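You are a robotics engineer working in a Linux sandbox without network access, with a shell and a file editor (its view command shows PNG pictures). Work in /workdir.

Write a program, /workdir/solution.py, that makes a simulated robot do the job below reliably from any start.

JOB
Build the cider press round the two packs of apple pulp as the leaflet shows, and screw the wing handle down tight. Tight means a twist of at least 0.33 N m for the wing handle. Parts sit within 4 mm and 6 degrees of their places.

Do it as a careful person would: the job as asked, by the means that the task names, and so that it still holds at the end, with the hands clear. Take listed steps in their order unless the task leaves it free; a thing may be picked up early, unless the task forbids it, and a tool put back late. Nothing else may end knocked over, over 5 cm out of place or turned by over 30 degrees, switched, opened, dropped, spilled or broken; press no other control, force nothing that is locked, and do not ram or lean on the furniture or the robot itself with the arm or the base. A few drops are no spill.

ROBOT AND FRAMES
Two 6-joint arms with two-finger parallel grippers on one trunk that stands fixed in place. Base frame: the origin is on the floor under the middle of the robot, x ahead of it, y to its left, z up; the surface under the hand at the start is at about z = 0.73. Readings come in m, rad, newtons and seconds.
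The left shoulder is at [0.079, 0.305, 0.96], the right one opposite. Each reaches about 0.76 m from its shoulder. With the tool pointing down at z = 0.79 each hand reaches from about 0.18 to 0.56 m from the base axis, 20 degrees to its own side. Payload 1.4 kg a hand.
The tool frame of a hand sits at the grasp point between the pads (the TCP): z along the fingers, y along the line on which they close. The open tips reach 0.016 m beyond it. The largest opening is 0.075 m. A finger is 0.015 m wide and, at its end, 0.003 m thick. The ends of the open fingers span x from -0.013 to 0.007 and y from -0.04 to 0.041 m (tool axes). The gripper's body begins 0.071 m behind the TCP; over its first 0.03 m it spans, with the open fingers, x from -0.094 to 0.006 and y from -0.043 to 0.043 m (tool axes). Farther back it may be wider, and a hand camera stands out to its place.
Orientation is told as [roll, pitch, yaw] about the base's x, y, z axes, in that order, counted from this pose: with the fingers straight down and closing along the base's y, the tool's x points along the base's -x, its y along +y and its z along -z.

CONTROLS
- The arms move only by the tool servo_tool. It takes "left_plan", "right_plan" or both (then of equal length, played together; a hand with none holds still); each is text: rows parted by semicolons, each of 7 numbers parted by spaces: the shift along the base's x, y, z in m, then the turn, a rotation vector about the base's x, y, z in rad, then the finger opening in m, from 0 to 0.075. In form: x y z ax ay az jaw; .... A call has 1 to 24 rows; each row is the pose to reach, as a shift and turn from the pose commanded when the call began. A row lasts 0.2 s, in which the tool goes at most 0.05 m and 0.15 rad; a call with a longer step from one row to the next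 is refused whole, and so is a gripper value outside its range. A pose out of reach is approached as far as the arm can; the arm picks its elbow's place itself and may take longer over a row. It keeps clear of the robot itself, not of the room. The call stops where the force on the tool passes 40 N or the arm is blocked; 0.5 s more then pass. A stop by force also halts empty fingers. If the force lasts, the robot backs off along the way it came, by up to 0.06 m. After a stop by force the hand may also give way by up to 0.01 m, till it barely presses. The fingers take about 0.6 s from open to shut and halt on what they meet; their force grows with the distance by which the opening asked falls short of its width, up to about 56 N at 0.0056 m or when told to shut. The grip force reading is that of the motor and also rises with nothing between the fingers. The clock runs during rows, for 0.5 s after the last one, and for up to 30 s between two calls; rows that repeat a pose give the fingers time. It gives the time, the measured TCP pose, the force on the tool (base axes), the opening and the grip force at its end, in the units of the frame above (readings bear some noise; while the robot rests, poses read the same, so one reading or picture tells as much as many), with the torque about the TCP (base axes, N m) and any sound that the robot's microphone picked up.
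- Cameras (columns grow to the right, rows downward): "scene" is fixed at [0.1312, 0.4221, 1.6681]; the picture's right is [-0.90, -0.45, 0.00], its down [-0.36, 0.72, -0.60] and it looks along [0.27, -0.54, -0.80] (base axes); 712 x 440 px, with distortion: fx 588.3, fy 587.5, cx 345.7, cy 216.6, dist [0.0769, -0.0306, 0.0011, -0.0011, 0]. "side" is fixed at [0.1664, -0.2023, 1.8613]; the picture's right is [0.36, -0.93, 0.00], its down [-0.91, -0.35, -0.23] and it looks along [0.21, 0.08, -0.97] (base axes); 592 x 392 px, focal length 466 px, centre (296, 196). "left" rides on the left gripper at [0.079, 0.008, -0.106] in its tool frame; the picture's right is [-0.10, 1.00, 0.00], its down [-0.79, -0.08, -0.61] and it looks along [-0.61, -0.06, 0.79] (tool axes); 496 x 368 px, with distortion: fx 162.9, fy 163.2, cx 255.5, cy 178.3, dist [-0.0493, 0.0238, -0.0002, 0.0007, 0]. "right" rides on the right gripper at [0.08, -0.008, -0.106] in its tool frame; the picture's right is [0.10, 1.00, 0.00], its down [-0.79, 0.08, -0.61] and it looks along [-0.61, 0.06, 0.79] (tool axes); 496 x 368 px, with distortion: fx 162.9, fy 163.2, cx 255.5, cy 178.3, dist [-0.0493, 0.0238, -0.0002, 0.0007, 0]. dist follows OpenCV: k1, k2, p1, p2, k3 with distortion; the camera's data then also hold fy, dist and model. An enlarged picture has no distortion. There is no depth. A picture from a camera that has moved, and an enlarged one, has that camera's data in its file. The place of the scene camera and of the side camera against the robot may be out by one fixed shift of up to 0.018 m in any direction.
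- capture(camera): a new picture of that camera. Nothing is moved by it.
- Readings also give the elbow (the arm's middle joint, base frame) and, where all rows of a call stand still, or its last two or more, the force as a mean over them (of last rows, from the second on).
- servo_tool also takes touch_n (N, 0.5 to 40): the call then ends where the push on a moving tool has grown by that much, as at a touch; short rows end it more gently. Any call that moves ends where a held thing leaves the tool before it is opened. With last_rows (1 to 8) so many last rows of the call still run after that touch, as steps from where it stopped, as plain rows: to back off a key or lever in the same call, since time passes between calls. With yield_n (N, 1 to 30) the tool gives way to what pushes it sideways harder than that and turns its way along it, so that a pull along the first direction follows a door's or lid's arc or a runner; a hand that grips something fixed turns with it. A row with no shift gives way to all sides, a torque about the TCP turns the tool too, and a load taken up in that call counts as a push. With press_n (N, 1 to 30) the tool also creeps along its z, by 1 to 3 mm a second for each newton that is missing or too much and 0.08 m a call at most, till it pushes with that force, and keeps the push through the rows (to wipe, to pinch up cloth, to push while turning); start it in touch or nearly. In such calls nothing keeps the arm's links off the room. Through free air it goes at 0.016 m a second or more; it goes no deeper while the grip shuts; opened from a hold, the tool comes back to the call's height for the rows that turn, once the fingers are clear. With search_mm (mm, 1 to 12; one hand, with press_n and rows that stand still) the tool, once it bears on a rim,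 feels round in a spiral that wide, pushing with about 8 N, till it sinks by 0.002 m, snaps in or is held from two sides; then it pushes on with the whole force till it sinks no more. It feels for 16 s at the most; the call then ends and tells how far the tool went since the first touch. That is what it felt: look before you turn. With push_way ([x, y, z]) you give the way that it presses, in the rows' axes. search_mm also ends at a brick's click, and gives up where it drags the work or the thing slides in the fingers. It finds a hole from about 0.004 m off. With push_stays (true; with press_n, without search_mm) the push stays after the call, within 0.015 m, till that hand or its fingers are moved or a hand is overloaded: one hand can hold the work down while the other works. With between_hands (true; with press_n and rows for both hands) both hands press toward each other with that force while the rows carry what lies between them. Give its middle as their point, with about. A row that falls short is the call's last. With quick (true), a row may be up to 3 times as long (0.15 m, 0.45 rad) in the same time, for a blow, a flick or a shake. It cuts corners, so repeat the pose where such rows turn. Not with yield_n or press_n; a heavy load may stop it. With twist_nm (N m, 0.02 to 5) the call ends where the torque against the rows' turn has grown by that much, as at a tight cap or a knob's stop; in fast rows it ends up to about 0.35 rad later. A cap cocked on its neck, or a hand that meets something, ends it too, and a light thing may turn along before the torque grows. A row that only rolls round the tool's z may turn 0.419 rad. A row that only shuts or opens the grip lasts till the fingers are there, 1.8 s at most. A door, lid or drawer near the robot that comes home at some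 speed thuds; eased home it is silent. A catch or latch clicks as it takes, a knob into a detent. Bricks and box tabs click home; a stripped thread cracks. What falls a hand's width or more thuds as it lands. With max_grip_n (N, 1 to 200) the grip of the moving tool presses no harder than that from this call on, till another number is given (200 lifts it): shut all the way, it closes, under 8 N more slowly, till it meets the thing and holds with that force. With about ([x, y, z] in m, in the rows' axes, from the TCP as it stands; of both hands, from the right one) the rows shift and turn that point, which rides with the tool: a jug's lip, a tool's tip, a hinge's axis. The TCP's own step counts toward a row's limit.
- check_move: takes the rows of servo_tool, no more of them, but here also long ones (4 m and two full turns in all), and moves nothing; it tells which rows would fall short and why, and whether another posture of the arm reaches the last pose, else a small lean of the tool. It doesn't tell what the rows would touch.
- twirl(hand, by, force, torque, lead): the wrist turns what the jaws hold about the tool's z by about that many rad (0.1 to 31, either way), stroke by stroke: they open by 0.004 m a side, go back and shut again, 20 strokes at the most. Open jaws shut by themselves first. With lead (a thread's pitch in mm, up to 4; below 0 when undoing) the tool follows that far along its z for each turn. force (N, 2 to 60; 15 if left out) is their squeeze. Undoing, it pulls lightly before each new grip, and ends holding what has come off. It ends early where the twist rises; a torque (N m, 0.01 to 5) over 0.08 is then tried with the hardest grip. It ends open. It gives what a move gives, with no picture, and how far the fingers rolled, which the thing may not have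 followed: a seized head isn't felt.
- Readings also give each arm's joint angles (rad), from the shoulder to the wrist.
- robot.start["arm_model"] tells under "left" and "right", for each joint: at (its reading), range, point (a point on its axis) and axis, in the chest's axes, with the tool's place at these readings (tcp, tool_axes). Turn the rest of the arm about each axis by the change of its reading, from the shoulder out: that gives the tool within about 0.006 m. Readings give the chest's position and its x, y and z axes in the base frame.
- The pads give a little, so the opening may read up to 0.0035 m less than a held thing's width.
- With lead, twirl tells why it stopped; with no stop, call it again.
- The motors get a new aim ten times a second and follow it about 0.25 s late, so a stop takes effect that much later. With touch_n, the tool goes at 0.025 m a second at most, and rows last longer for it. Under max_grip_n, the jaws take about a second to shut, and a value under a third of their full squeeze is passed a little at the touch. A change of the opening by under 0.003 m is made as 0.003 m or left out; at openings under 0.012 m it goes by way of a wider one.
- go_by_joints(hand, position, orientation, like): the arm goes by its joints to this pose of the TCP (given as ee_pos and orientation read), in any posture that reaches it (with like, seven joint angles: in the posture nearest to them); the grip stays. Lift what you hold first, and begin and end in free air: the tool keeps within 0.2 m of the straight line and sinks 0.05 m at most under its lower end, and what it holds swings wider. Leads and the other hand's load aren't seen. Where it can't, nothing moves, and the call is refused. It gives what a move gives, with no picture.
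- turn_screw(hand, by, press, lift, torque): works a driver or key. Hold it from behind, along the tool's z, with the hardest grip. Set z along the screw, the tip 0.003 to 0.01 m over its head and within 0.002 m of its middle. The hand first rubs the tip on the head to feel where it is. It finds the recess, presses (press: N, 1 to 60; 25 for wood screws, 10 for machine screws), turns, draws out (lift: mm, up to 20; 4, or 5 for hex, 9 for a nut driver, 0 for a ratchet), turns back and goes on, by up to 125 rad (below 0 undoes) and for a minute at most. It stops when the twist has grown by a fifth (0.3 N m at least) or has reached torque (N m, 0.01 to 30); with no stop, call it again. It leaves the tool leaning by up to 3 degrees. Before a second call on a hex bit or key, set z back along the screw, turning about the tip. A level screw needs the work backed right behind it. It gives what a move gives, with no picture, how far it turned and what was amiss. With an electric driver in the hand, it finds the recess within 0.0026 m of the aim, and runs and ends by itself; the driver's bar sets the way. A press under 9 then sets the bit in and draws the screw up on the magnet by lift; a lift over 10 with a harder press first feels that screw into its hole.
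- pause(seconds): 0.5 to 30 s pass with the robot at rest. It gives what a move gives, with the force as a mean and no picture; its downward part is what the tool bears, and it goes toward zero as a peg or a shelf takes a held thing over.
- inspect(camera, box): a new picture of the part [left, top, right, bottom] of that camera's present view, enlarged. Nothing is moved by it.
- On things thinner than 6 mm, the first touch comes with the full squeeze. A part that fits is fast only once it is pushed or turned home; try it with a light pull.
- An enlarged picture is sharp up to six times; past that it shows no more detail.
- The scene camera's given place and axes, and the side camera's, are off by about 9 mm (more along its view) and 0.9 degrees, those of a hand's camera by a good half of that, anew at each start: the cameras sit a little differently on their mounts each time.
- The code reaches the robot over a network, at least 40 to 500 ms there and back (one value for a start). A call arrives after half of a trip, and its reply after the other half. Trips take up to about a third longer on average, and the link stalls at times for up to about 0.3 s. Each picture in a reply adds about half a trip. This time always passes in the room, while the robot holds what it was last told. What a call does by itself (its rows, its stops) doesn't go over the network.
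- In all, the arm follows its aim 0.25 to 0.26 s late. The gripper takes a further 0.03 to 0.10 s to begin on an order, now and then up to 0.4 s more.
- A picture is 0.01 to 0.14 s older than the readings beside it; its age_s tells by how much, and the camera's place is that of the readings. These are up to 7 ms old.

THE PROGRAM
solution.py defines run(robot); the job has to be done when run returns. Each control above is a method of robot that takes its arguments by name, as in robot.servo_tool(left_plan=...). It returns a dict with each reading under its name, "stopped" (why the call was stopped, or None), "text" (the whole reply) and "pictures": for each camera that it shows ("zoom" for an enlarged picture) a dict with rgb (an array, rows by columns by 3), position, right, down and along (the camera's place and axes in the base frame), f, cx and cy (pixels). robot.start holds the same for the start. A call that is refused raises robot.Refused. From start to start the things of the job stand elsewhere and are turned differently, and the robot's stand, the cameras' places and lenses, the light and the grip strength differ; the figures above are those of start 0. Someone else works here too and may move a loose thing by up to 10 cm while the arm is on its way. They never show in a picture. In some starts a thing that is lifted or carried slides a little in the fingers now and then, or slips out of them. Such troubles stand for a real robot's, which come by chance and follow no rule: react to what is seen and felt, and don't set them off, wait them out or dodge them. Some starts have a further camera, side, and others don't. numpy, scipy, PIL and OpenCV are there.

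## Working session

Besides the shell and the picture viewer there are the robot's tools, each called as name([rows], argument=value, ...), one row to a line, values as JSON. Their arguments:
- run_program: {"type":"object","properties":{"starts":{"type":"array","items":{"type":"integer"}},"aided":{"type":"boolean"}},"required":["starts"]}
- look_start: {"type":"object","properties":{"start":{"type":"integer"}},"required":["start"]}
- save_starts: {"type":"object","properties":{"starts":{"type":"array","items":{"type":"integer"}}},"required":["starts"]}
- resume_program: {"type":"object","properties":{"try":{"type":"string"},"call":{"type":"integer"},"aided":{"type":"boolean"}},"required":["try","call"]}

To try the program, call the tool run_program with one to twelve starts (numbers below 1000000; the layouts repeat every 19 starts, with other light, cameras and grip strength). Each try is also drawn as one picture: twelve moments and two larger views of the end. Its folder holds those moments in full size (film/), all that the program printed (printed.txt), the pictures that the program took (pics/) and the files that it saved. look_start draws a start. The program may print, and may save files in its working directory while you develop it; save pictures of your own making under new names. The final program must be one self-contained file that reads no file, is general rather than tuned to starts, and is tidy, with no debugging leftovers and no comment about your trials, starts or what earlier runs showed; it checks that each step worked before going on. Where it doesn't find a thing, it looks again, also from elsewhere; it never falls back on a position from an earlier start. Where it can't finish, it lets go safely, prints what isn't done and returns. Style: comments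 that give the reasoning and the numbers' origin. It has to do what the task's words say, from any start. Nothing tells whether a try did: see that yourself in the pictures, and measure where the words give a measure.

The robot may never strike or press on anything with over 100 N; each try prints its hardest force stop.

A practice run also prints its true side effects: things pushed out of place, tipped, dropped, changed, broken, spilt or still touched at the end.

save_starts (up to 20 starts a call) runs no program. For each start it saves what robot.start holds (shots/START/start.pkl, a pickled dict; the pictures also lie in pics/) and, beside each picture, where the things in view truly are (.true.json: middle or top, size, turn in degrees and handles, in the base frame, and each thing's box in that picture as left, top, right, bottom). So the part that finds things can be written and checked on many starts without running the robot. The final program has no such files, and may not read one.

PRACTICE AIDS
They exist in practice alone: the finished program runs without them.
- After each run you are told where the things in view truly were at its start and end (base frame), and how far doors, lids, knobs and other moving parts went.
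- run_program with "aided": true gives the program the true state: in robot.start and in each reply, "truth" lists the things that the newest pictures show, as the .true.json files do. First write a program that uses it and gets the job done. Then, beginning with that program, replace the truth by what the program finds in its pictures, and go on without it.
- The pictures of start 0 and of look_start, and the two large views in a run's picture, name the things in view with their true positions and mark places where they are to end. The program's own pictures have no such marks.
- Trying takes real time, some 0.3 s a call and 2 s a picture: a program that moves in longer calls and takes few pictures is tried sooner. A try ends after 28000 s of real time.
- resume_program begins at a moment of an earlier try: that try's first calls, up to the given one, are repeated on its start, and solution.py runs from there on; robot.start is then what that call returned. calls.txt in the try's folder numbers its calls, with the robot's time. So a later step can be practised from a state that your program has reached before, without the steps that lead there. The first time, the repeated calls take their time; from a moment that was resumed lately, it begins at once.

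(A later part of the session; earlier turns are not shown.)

run_program(starts=[105,106,107,108,109,110,111,112,113,114], aided=false)

```text
start 105: the program ran to its end; ended at 1482 s after 934 calls; force stops 0; side effects: none; picture: runs/064_start105/film.png
truly, at the start (base frame, m): press pan middle [0.534, -0.251, 0.838], turned -89.0 degrees; oak stave middle [0.624, 0.149, 0.796], turned -89.0 degrees; oak stave middle [0.625, 0.059, 0.796], turned -89.0 degrees; oak stave middle [0.569, 0.149, 0.796], turned -89.0 degrees; oak stave middle [0.57, 0.059, 0.796], turned -89.0 degrees; oak stave middle [0.514, 0.148, 0.796], turned -89.0 degrees; oak stave middle [0.515, 0.058, 0.796], turned -89.0 degrees; oak stave middle [0.459, 0.148, 0.796], turned -89.0 degrees; oak stave middle [0.46, 0.058, 0.796], turned -89.0 degrees; pack of apple pulp middle [0.386, 0.176, 0.786], turned 121.0 degrees; half round plate middle [0.435, -0.444, 0.757], turned -88.0 degrees; pack of apple pulp middle [0.392, -0.022, 0.785], turned 57.0 degrees; half round plate middle [0.425, -0.597, 0.757], turned -91.0 degrees; basket hoop middle [0.55, -0.466, 0.759], turned -88.0 degrees; bridge block middle [0.571, -0.578, 0.751], turned -88.0 degrees; thrust collar middle [0.341, -0.579, 0.746], turned 110.0 degrees
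truly, at the end (base frame, m): press pan middle [0.534, -0.251, 0.838], turned -89.0 degrees; oak stave middle [0.49, -0.228, 0.817], turned -111.0 degrees; oak stave middle [0.525, -0.308, 0.817], turned -21.0 degrees; oak stave middle [0.522, -0.194, 0.817], turned -156.0 degrees; oak stave middle [0.569, -0.193, 0.817], turned 159.0 degrees; oak stave middle [0.571, -0.307, 0.817], turned -156.0 degrees; oak stave middle [0.604, -0.273, 0.817], turned -111.0 degrees; oak stave middle [0.49, -0.275, 0.817], turned -66.0 degrees; oak stave middle [0.603, -0.226, 0.817], turned -66.0 degrees; pack of apple pulp middle [0.519, -0.253, 0.807], turned 94.0 degrees; half round plate middle [0.577, -0.249, 0.872], turned -89.0 degrees; pack of apple pulp middle [0.575, -0.248, 0.807], turned -89.0 degrees; half round plate middle [0.518, -0.252, 0.872], turned 91.0 degrees; basket hoop middle [0.547, -0.252, 0.881], turned -89.0 degrees; bridge block middle [0.547, -0.252, 0.903], turned -90.0 degrees; thrust collar middle [0.547, -0.251, 0.922], turned 170.0 degrees
The press is built and the wing handle is tight.

start 106: the program ran to its end; ended at 1290 s after 836 calls; force stops 0; side effects: none; picture: runs/064_start106/film.png
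truly, at the start (base frame, m): press pan middle [0.532, -0.026, 0.838], turned -82.0 degrees; oak stave middle [0.623, 0.345, 0.796], turned -88.0 degrees; oak stave middle [0.627, 0.255, 0.796], turned -88.0 degrees; oak stave middle [0.568, 0.342, 0.796], turned -88.0 degrees; oak stave middle [0.572, 0.253, 0.796], turned -88.0 degrees; oak stave middle [0.513, 0.34, 0.796], turned -88.0 degrees; oak stave middle [0.517, 0.25, 0.796], turned -88.0 degrees; oak stave middle [0.458, 0.338, 0.796], turned -88.0 degrees; oak stave middle [0.462, 0.248, 0.796], turned -88.0 degrees; pack of apple pulp middle [0.367, 0.344, 0.786], turned 176.0 degrees; half round plate middle [0.461, -0.225, 0.757], turned -91.0 degrees; pack of apple pulp middle [0.38, 0.192, 0.786], turned -15.0 degrees; half round plate middle [0.46, -0.337, 0.757], turned -91.0 degrees; basket hoop middle [0.575, -0.252, 0.759], turned -91.0 degrees; bridge block middle [0.59, -0.365, 0.751], turned -91.0 degrees; thrust collar middle [0.397, -0.401, 0.744], turned -81.0 degrees
truly, at the end (base frame, m): press pan middle [0.532, -0.026, 0.838], turned -82.0 degrees; oak stave middle [0.598, 0.006, 0.817], turned -60.0 degrees; oak stave middle [0.485, -0.009, 0.817], turned -104.0 degrees; oak stave middle [0.514, 0.029, 0.817], turned -150.0 degrees; oak stave middle [0.576, -0.078, 0.817], turned -150.0 degrees; oak stave middle [0.491, -0.055, 0.817], turned 120.0 degrees; oak stave middle [0.528, -0.085, 0.817], turned -15.0 degrees; oak stave middle [0.56, 0.035, 0.817], turned 165.0 degrees; oak stave middle [0.604, -0.04, 0.817], turned -105.0 degrees; pack of apple pulp middle [0.518, -0.029, 0.807], turned 101.0 degrees; half round plate middle [0.573, -0.02, 0.872], turned -82.0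 degrees; pack of apple pulp middle [0.572, -0.021, 0.807], turned -83.0 degrees; half round plate middle [0.516, -0.03, 0.872], turned 97.0 degrees; basket hoop middle [0.544, -0.025, 0.882], turned -82.0 degrees; bridge block middle [0.545, -0.025, 0.903], turned -83.0 degrees; thrust collar middle [0.545, -0.025, 0.922], turned 20.0 degrees
The press is built and the wing handle is tight.

start 107: the program ran to its end; ended at 1125 s after 738 calls; force stops 0; side effects: none; picture: runs/064_start107/film.png
truly, at the start (base frame, m): press pan middle [0.443, 0.144, 0.838], turned -90.0 degrees; oak stave middle [0.563, 0.474, 0.796], turned -91.0 degrees; oak stave middle [0.561, 0.384, 0.796], turned -91.0 degrees; oak stave middle [0.508, 0.474, 0.796], turned -91.0 degrees; oak stave middle [0.506, 0.384, 0.796], turned -91.0 degrees; oak stave middle [0.453, 0.475, 0.796], turned -91.0 degrees; oak stave middle [0.451, 0.385, 0.796], turned -91.0 degrees; oak stave middle [0.398, 0.476, 0.796], turned -91.0 degrees; oak stave middle [0.396, 0.386, 0.796], turned -91.0 degrees; pack of apple pulp middle [0.321, 0.492, 0.786], turned 88.0 degrees; half round plate middle [0.401, -0.083, 0.757], turned -91.0 degrees; pack of apple pulp middle [0.305, 0.322, 0.786], turned 134.0 degrees; half round plate middle [0.399, -0.195, 0.757], turned -91.0 degrees; basket hoop middle [0.514, -0.111, 0.759], turned -91.0 degrees; bridge block middle [0.529, -0.225, 0.751], turned -91.0 degrees; thrust collar middle [0.318, -0.128, 0.746], turned 92.0 degrees
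truly, at the end (base frame, m): press pan middle [0.443, 0.144, 0.838], turned -90.0 degrees; oak stave middle [0.432, 0.201, 0.817], turned -158.0 degrees; oak stave middle [0.399, 0.168, 0.817], turned 67.0 degrees; oak stave middle [0.399, 0.121, 0.817], turned 112.0 degrees; oak stave middle [0.432, 0.087, 0.817], turned 157.0 degrees; oak stave middle [0.479, 0.087, 0.817], turned -158.0 degrees; oak stave middle [0.512, 0.12, 0.817], turned -113.0 degrees; oak stave middle [0.513, 0.167, 0.817], turned 112.0 degrees; oak stave middle [0.48, 0.201, 0.817], turned -23.0 degrees; pack of apple pulp middle [0.429, 0.145, 0.807], turned 89.0 degrees; half round plate middle [0.486, 0.144, 0.872], turned -91.0 degrees; pack of apple pulp middle [0.485, 0.143, 0.807], turned -91.0 degrees; half round plate middle [0.426, 0.144, 0.872], turned 89.0 degrees; basket hoop middle [0.454, 0.144, 0.881], turned -91.0 degrees; bridge block middle [0.457, 0.143, 0.903], turned -92.0 degrees; thrust collar middle [0.456, 0.143, 0.922], turned 41.0 degrees
The press is built and the wing handle is tight.

start 108: the program crashed; ended at 954 s after 627 calls; force stops 0; side effects: none; picture: runs/064_start108/film.png
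truly, at the start (base frame, m): press pan middle [0.502, 0.196, 0.838], turned -92.0 degrees; oak stave middle [0.63, 0.54, 0.796], turned -89.0 degrees; oak stave middle [0.631, 0.45, 0.796], turned -89.0 degrees; oak stave middle [0.575, 0.539, 0.796], turned -89.0 degrees; oak stave middle [0.576, 0.449, 0.796], turned -89.0 degrees; oak stave middle [0.52, 0.538, 0.796], turned -89.0 degrees; oak stave middle [0.521, 0.448, 0.796], turned -89.0 degrees; oak stave middle [0.465, 0.537, 0.796], turned -89.0 degrees; oak stave middle [0.466, 0.447, 0.796], turned -89.0 degrees; pack of apple pulp middle [0.392, 0.55, 0.786], turned 93.0 degrees; half round plate middle [0.468, -0.033, 0.757], turned -89.0 degrees; pack of apple pulp middle [0.406, 0.435, 0.786], turned -89.0 degrees; half round plate middle [0.442, -0.201, 0.757], turned 162.0 degrees; basket hoop middle [0.582, -0.058, 0.759], turned -89.0 degrees; bridge block middle [0.6, -0.171, 0.751], turned -89.0 degrees; thrust collar middle [0.388, -0.113, 0.746], turned -164.0 degrees
truly, at the end (base frame, m): press pan middle [0.502, 0.196, 0.838], turned -92.0 degrees; oak stave middle [0.572, 0.217, 0.817], turned 110.0 degrees; oak stave middle [0.459, 0.222, 0.817], turned -115.0 degrees; oak stave middle [0.457, 0.174, 0.817], turned 110.0 degrees; oak stave middle [0.54, 0.251, 0.817], turned -25.0 degrees; oak stave middle [0.536, 0.138, 0.817], turned -160.0 degrees; oak stave middle [0.57, 0.169, 0.817], turned -115.0 degrees; oak stave middle [0.493, 0.253, 0.817], turned -160.0 degrees; oak stave middle [0.489, 0.14, 0.817], turned 155.0 degrees; pack of apple pulp middle [0.486, 0.197, 0.807], turned 88.0 degrees; half round plate middle [0.543, 0.196, 0.872], turned -92.0 degrees; pack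 of apple pulp middle [0.542, 0.196, 0.807], turned -92.0 degrees; half round plate middle [0.485, 0.196, 0.872], turned 87.0 degrees; basket hoop middle [0.513, 0.195, 0.881], turned -92.0 degrees; bridge block middle [0.609, -0.09, 0.751], turned -131.0 degrees; thrust collar middle [0.388, -0.113, 0.746], turned -164.0 degrees
Stopped: maximum recursion depth exceeded. The leaflet's steps that are not done: block, collar, wing
Traceback (most recent call last):
  File "solution.py", line 3414, in run
    stand_clear(worker)
    ~~~~~~~~~~~^^^^^^^^
  File "solution.py", line 3390, in stand_clear
    park(cell, arm, patch(cell.pan.T[:3, 3], 0.1, 0.1, 0.2))
    ~~~~^^^^^^^^^^^^^^^^^^^^^^^^^^^^^^^^^^^^^^^^^^^^^^^^^^^^
  File "solution.py", line 1636, in park
    take_posture(cell, arm, good_postures(arm, merit), shun)
    ~~~~~~~~~~~~^^^^^^^^^^^^^^^^^^^^^^^^^^^^^^^^^^^^^^^^^^^^
  File "solution.py", line 1579, in take_posture
    roomy = arm.room(batch, 0.075, cell.obstacles(arm) + list(shun), 0.035) >= 0.035
                                   ~~~~~~~~~~~~~~^^^^^
  File "solution.py", line 1446, in obstacles
    bodies = [(t.shape, t.T) for t in self.things if t not in skip and not isinstance(t.parent, Arm)]
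                        ^^^
  File "solution.py", line 831, in T
    return self.parent.T @ self.local if self.parent else self.local
           ^^^^^^^^^^^^^
  File "solution.py", line 831, in T
    return self.parent.T @ self.local if self.parent else self.local
           ^^^^^^^^^^^^^
  File "solution.py", line 831, in T
    return self.parent.T @ self.local if self.parent else self.local
           ^^^^^^^^^^^^^
RecursionError: maximum recursion depth exceeded

start 109: the program ran to its end; ended at 1411 s after 888 calls; force stops 0; side effects: none; picture: runs/064_start109/film.png
truly, at the start (base frame, m): press pan middle [0.474, 0.018, 0.838], turned -86.0 degrees; oak stave middle [0.615, 0.325, 0.796], turned -90.0 degrees; oak stave middle [0.615, 0.235, 0.796], turned -90.0 degrees; oak stave middle [0.56, 0.325, 0.796], turned -90.0 degrees; oak stave middle [0.56, 0.235, 0.796], turned -90.0 degrees; oak stave middle [0.505, 0.325, 0.796], turned -90.0 degrees; oak stave middle [0.505, 0.235, 0.796], turned -90.0 degrees; oak stave middle [0.45, 0.325, 0.796], turned -90.0 degrees; oak stave middle [0.45, 0.235, 0.796], turned -90.0 degrees; pack of apple pulp middle [0.368, 0.392, 0.786], turned -51.0 degrees; half round plate middle [0.436, -0.233, 0.757], turned -89.0 degrees; pack of apple pulp middle [0.359, 0.22, 0.786], turned -146.0 degrees; half round plate middle [0.439, -0.345, 0.757], turned -89.0 degrees; basket hoop middle [0.551, -0.256, 0.759], turned -89.0 degrees; bridge block middle [0.57, -0.369, 0.751], turned -89.0 degrees; thrust collar middle [0.343, -0.376, 0.746], turned -117.0 degrees
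truly, at the end (base frame, m): press pan middle [0.474, 0.018, 0.838], turned -86.0 degrees; oak stave middle [0.542, 0.047, 0.817], turned -63.0 degrees; oak stave middle [0.432, -0.009, 0.817], turned -63.0 degrees; oak stave middle [0.428, 0.039, 0.817], turned -108.0 degrees; oak stave middle [0.545, 0.0, 0.817], turned -108.0 degrees; oak stave middle [0.506, 0.078, 0.817], turned 162.0 degrees; oak stave middle [0.459, 0.074, 0.817], turned -153.0 degrees; oak stave middle [0.468, -0.039, 0.817], turned 162.0 degrees; oak stave middle [0.514, -0.036, 0.817], turned 27.0 degrees; pack of apple pulp middle [0.458, 0.017, 0.807], turned 94.0 degrees; half round plate middle [0.516, 0.021, 0.872], turned -86.0 degrees; pack of apple pulp middle [0.517, 0.021, 0.807], turned -85.0 degrees; half round plate middle [0.459, 0.016, 0.872], turned 94.0 degrees; basket hoop middle [0.485, 0.018, 0.881], turned -86.0 degrees; bridge block middle [0.486, 0.018, 0.903], turned -86.0 degrees; thrust collar middle [0.487, 0.018, 0.922], turned -144.0 degrees
The press is built and the wing handle is tight.

start 110: the program ran to its end; ended at 1310 s after 775 calls; force stops 0; side effects: none; picture: runs/064_start110/film.png
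truly, at the start (base frame, m): press pan middle [0.427, 0.149, 0.838], turned -89.0 degrees; oak stave middle [0.515, 0.475, 0.796], turned -90.0 degrees; oak stave middle [0.515, 0.385, 0.796], turned -90.0 degrees; oak stave middle [0.46, 0.475, 0.796], turned -90.0 degrees; oak stave middle [0.46, 0.385, 0.796], turned -90.0 degrees; oak stave middle [0.405, 0.475, 0.796], turned -90.0 degrees; oak stave middle [0.405, 0.385, 0.796], turned -90.0 degrees; oak stave middle [0.35, 0.475, 0.796], turned -90.0 degrees; oak stave middle [0.35, 0.385, 0.796], turned -90.0 degrees; pack of apple pulp middle [0.289, 0.541, 0.786], turned 72.0 degrees; half round plate middle [0.356, -0.09, 0.757], turned -89.0 degrees; pack of apple pulp middle [0.253, 0.424, 0.786], turned 137.0 degrees; half round plate middle [0.359, -0.202, 0.757], turned -89.0 degrees; basket hoop middle [0.471, -0.113, 0.759], turned -89.0 degrees; bridge block middle [0.49, -0.226, 0.751], turned -89.0 degrees; thrust collar middle [0.288, -0.222, 0.746], turned -89.0 degrees
truly, at the end (base frame, m): press pan middle [0.427, 0.149, 0.838], turned -89.0 degrees; oak stave middle [0.383, 0.171, 0.817], turned 69.0 degrees; oak stave middle [0.465, 0.093, 0.817], turned -156.0 degrees; oak stave middle [0.384, 0.124, 0.817], turned 114.0 degrees; oak stave middle [0.497, 0.127, 0.817], turned -111.0 degrees; oak stave middle [0.462, 0.207, 0.817], turned 159.0 degrees; oak stave middle [0.418, 0.092, 0.817], turned 159.0 degrees; oak stave middle [0.415, 0.205, 0.817], turned -156.0 degrees; oak stave middle [0.496, 0.174, 0.817], turned 114.0 degrees; pack of apple pulp middle [0.411, 0.149, 0.807], turned 91.0 degrees; half round plate middle [0.468, 0.151, 0.872], turned -89.0 degrees;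 pack of apple pulp middle [0.469, 0.151, 0.807], turned -89.0 degrees; half round plate middle [0.41, 0.148, 0.872], turned 91.0 degrees; basket hoop middle [0.438, 0.149, 0.881], turned -89.0 degrees; bridge block middle [0.441, 0.148, 0.903], turned -90.0 degrees; thrust collar middle [0.441, 0.149, 0.922], turned 37.0 degrees
The press is built and the wing handle is tight.

start 111: the program ran to its end; ended at 1280 s after 740 calls; force stops 0; side effects: none; picture: runs/064_start111/film.png
truly, at the start (base frame, m): press pan middle [0.48, 0.177, 0.838], turned -93.0 degrees; oak stave middle [0.561, 0.532, 0.796], turned -86.0 degrees; oak stave middle [0.567, 0.442, 0.796], turned -86.0 degrees; oak stave middle [0.506, 0.528, 0.796], turned -86.0 degrees; oak stave middle [0.512, 0.439, 0.796], turned -86.0 degrees; oak stave middle [0.451, 0.525, 0.796], turned -86.0 degrees; oak stave middle [0.457, 0.435, 0.796], turned -86.0 degrees; oak stave middle [0.396, 0.521, 0.796], turned -86.0 degrees; oak stave middle [0.402, 0.431, 0.796], turned -86.0 degrees; pack of apple pulp middle [0.306, 0.553, 0.786], turned 172.0 degrees; half round plate middle [0.405, -0.045, 0.757], turned -86.0 degrees; pack of apple pulp middle [0.31, 0.398, 0.786], turned 114.0 degrees; half round plate middle [0.413, -0.157, 0.757], turned -86.0 degrees; basket hoop middle [0.52, -0.063, 0.759], turned -86.0 degrees; bridge block middle [0.545, -0.174, 0.751], turned -86.0 degrees; thrust collar middle [0.343, -0.181, 0.746], turned -86.0 degrees
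truly, at the end (base frame, m): press pan middle [0.48, 0.177, 0.838], turned -93.0 degrees; oak stave middle [0.551, 0.197, 0.817], turned 109.0 degrees; oak stave middle [0.437, 0.203, 0.817], turned -116.0 degrees; oak stave middle [0.434, 0.156, 0.817], turned 109.0 degrees; oak stave middle [0.513, 0.118, 0.817], turned -160.0 degrees; oak stave middle [0.466, 0.121, 0.817], turned 154.0 degrees; oak stave middle [0.548, 0.15, 0.817], turned -116.0 degrees; oak stave middle [0.472, 0.234, 0.817], turned -161.0 degrees; oak stave middle [0.519, 0.231, 0.817], turned 154.0 degrees; pack of apple pulp middle [0.464, 0.177, 0.807], turned 86.0 degrees; half round plate middle [0.522, 0.173, 0.872], turned -94.0 degrees; pack of apple pulp middle [0.52, 0.175, 0.807], turned -94.0 degrees; half round plate middle [0.464, 0.178, 0.872], turned 86.0 degrees; basket hoop middle [0.491, 0.177, 0.881], turned -93.0 degrees; bridge block middle [0.493, 0.176, 0.903], turned -95.0 degrees; thrust collar middle [0.493, 0.175, 0.922], turned -33.0 degrees
The press is built and the wing handle is tight.

start 112: the program ran to its end; ended at 1262 s after 810 calls; force stops 0; side effects: none; picture: runs/064_start112/film.png
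truly, at the start (base frame, m): press pan middle [0.453, -0.068, 0.838], turned -80.0 degrees; oak stave middle [0.562, 0.293, 0.796], turned -87.0 degrees; oak stave middle [0.567, 0.203, 0.796], turned -87.0 degrees; oak stave middle [0.508, 0.29, 0.796], turned -87.0 degrees; oak stave middle [0.512, 0.2, 0.796], turned -87.0 degrees; oak stave middle [0.453, 0.287, 0.796], turned -87.0 degrees; oak stave middle [0.457, 0.197, 0.796], turned -87.0 degrees; oak stave middle [0.398, 0.284, 0.796], turned -87.0 degrees; oak stave middle [0.402, 0.194, 0.796], turned -87.0 degrees; pack of apple pulp middle [0.302, 0.324, 0.786], turned -44.0 degrees; half round plate middle [0.394, -0.301, 0.757], turned -87.0 degrees; pack of apple pulp middle [0.342, 0.18, 0.786], turned -87.0 degrees; half round plate middle [0.399, -0.413, 0.757], turned -87.0 degrees; basket hoop middle [0.526, -0.302, 0.759], turned 87.0 degrees; bridge block middle [0.531, -0.434, 0.751], turned -87.0 degrees; thrust collar middle [0.305, -0.424, 0.746], turned 126.0 degrees
truly, at the end (base frame, m): press pan middle [0.453, -0.068, 0.838], turned -80.0 degrees; oak stave middle [0.413, -0.099, 0.817], turned -58.0 degrees; oak stave middle [0.405, -0.052, 0.817], turned -103.0 degrees; oak stave middle [0.517, -0.033, 0.817], turned -58.0 degrees; oak stave middle [0.479, -0.006, 0.817], turned -13.0 degrees; oak stave middle [0.452, -0.125, 0.817], turned -13.0 degrees; oak stave middle [0.498, -0.118, 0.817], turned -148.0 degrees; oak stave middle [0.525, -0.079, 0.817], turned -103.0 degrees; oak stave middle [0.432, -0.013, 0.817], turned -148.0 degrees; pack of apple pulp middle [0.438, -0.071, 0.807], turned 99.0 degrees; half round plate middle [0.496, -0.062, 0.872], turned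 -81.0 degrees; pack of apple pulp middle [0.494, -0.062, 0.807], turned -80.0 degrees; half round plate middle [0.437, -0.071, 0.872], turned 100.0 degrees; basket hoop middle [0.464, -0.066, 0.881], turned 100.0 degrees; bridge block middle [0.466, -0.066, 0.903], turned -79.0 degrees; thrust collar middle [0.466, -0.066, 0.922], turned -163.0 degrees
The press is built and the wing handle is tight.

start 113: the program ran to its end; ended at 1407 s after 927 calls; force stops 0; side effects: none; picture: runs/064_start113/film.png
truly, at the start (base frame, m): press pan middle [0.529, 0.067, 0.838], turned -89.0 degrees; oak stave middle [0.606, 0.441, 0.796], turned -85.0 degrees; oak stave middle [0.614, 0.351, 0.796], turned -85.0 degrees; oak stave middle [0.552, 0.436, 0.796], turned -85.0 degrees; oak stave middle [0.559, 0.346, 0.796], turned -85.0 degrees; oak stave middle [0.497, 0.431, 0.796], turned -85.0 degrees; oak stave middle [0.505, 0.341, 0.796], turned -85.0 degrees; oak stave middle [0.442, 0.426, 0.796], turned -85.0 degrees; oak stave middle [0.45, 0.337, 0.796], turned -85.0 degrees; pack of apple pulp middle [0.39, 0.553, 0.75], turned 177.0 degrees; half round plate middle [0.459, -0.146, 0.757], turned -90.0 degrees; pack of apple pulp middle [0.37, 0.305, 0.786], turned 45.0 degrees; half round plate middle [0.371, -0.169, 0.757], turned -12.0 degrees; basket hoop middle [0.583, -0.157, 0.759], turned 2.0 degrees; bridge block middle [0.589, -0.285, 0.751], turned -90.0 degrees; thrust collar middle [0.455, -0.257, 0.746], turned 68.0 degrees
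truly, at the end (base frame, m): press pan middle [0.529, 0.067, 0.838], turned -89.0 degrees; oak stave middle [0.598, 0.092, 0.817], turned 114.0 degrees; oak stave middle [0.485, 0.043, 0.817], turned -67.0 degrees; oak stave middle [0.484, 0.09, 0.817], turned 68.0 degrees; oak stave middle [0.518, 0.124, 0.817], turned -157.0 degrees; oak stave middle [0.564, 0.124, 0.817], turned 159.0 degrees; oak stave middle [0.599, 0.045, 0.817], turned -112.0 degrees; oak stave middle [0.566, 0.011, 0.817], turned -157.0 degrees; oak stave middle [0.519, 0.011, 0.817], turned -22.0 degrees; pack of apple pulp middle [0.514, 0.068, 0.807], turned 91.0 degrees; half round plate middle [0.512, 0.068, 0.872], turned 90.0 degrees; pack of apple pulp middle [0.57, 0.067, 0.807], turned -90.0 degrees; half round plate middle [0.571, 0.069, 0.872], turned -89.0 degrees; basket hoop middle [0.542, 0.065, 0.881], turned 90.0 degrees; bridge block middle [0.541, 0.068, 0.903], turned -90.0 degrees; thrust collar middle [0.541, 0.067, 0.922], turned 108.0 degrees
The press is built and the wing handle is tight.

start 114: the program ran to its end; ended at 1254 s after 744 calls; force stops 0; side effects: none; picture: runs/064_start114/film.png
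truly, at the start (base frame, m): press pan middle [0.519, -0.228, 0.838], turned -84.0 degrees; oak stave middle [0.621, 0.115, 0.796], turned -93.0 degrees; oak stave middle [0.616, 0.026, 0.796], turned -93.0 degrees; oak stave middle [0.566, 0.118, 0.796], turned -93.0 degrees; oak stave middle [0.561, 0.028, 0.796], turned -93.0 degrees; oak stave middle [0.511, 0.121, 0.796], turned -93.0 degrees; oak stave middle [0.506, 0.031, 0.796], turned -93.0 degrees; oak stave middle [0.456, 0.124, 0.796], turned -93.0 degrees; oak stave middle [0.451, 0.034, 0.796], turned -93.0 degrees; pack of apple pulp middle [0.314, 0.134, 0.751], turned 141.0 degrees; half round plate middle [0.463, -0.452, 0.757], turned -90.0 degrees; pack of apple pulp middle [0.309, -0.078, 0.75], turned 132.0 degrees; half round plate middle [0.462, -0.564, 0.757], turned -90.0 degrees; basket hoop middle [0.576, -0.478, 0.759], turned -90.0 degrees; bridge block middle [0.593, -0.591, 0.751], turned -90.0 degrees; thrust collar middle [0.351, -0.62, 0.743], turned -43.0 degrees
truly, at the end (base frame, m): press pan middle [0.519, -0.228, 0.838], turned -84.0 degrees; oak stave middle [0.477, -0.256, 0.817], turned -62.0 degrees; oak stave middle [0.56, -0.28, 0.817], turned -152.0 degrees; oak stave middle [0.513, -0.286, 0.817], turned 163.0 degrees; oak stave middle [0.585, -0.197, 0.817], turned 118.0 degrees; oak stave middle [0.59, -0.244, 0.817], turned -106.0 degrees; oak stave middle [0.502, -0.172, 0.817], turned -151.0 degrees; oak stave middle [0.472, -0.209, 0.817], turned -107.0 degrees; oak stave middle [0.548, -0.168, 0.817], turned 163.0 degrees; pack of apple pulp middle [0.559, -0.222, 0.807], turned -83.0 degrees; half round plate middle [0.561, -0.223, 0.872], turned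 -85.0 degrees; pack of apple pulp middle [0.503, -0.23, 0.807], turned 96.0 degrees; half round plate middle [0.501, -0.229, 0.872], turned 95.0 degrees; basket hoop middle [0.529, -0.227, 0.881], turned -84.0 degrees; bridge block middle [0.532, -0.226, 0.903], turned -85.0 degrees; thrust collar middle [0.531, -0.226, 0.922], turned -52.0 degrees
The press is built and the wing handle is tight.
```

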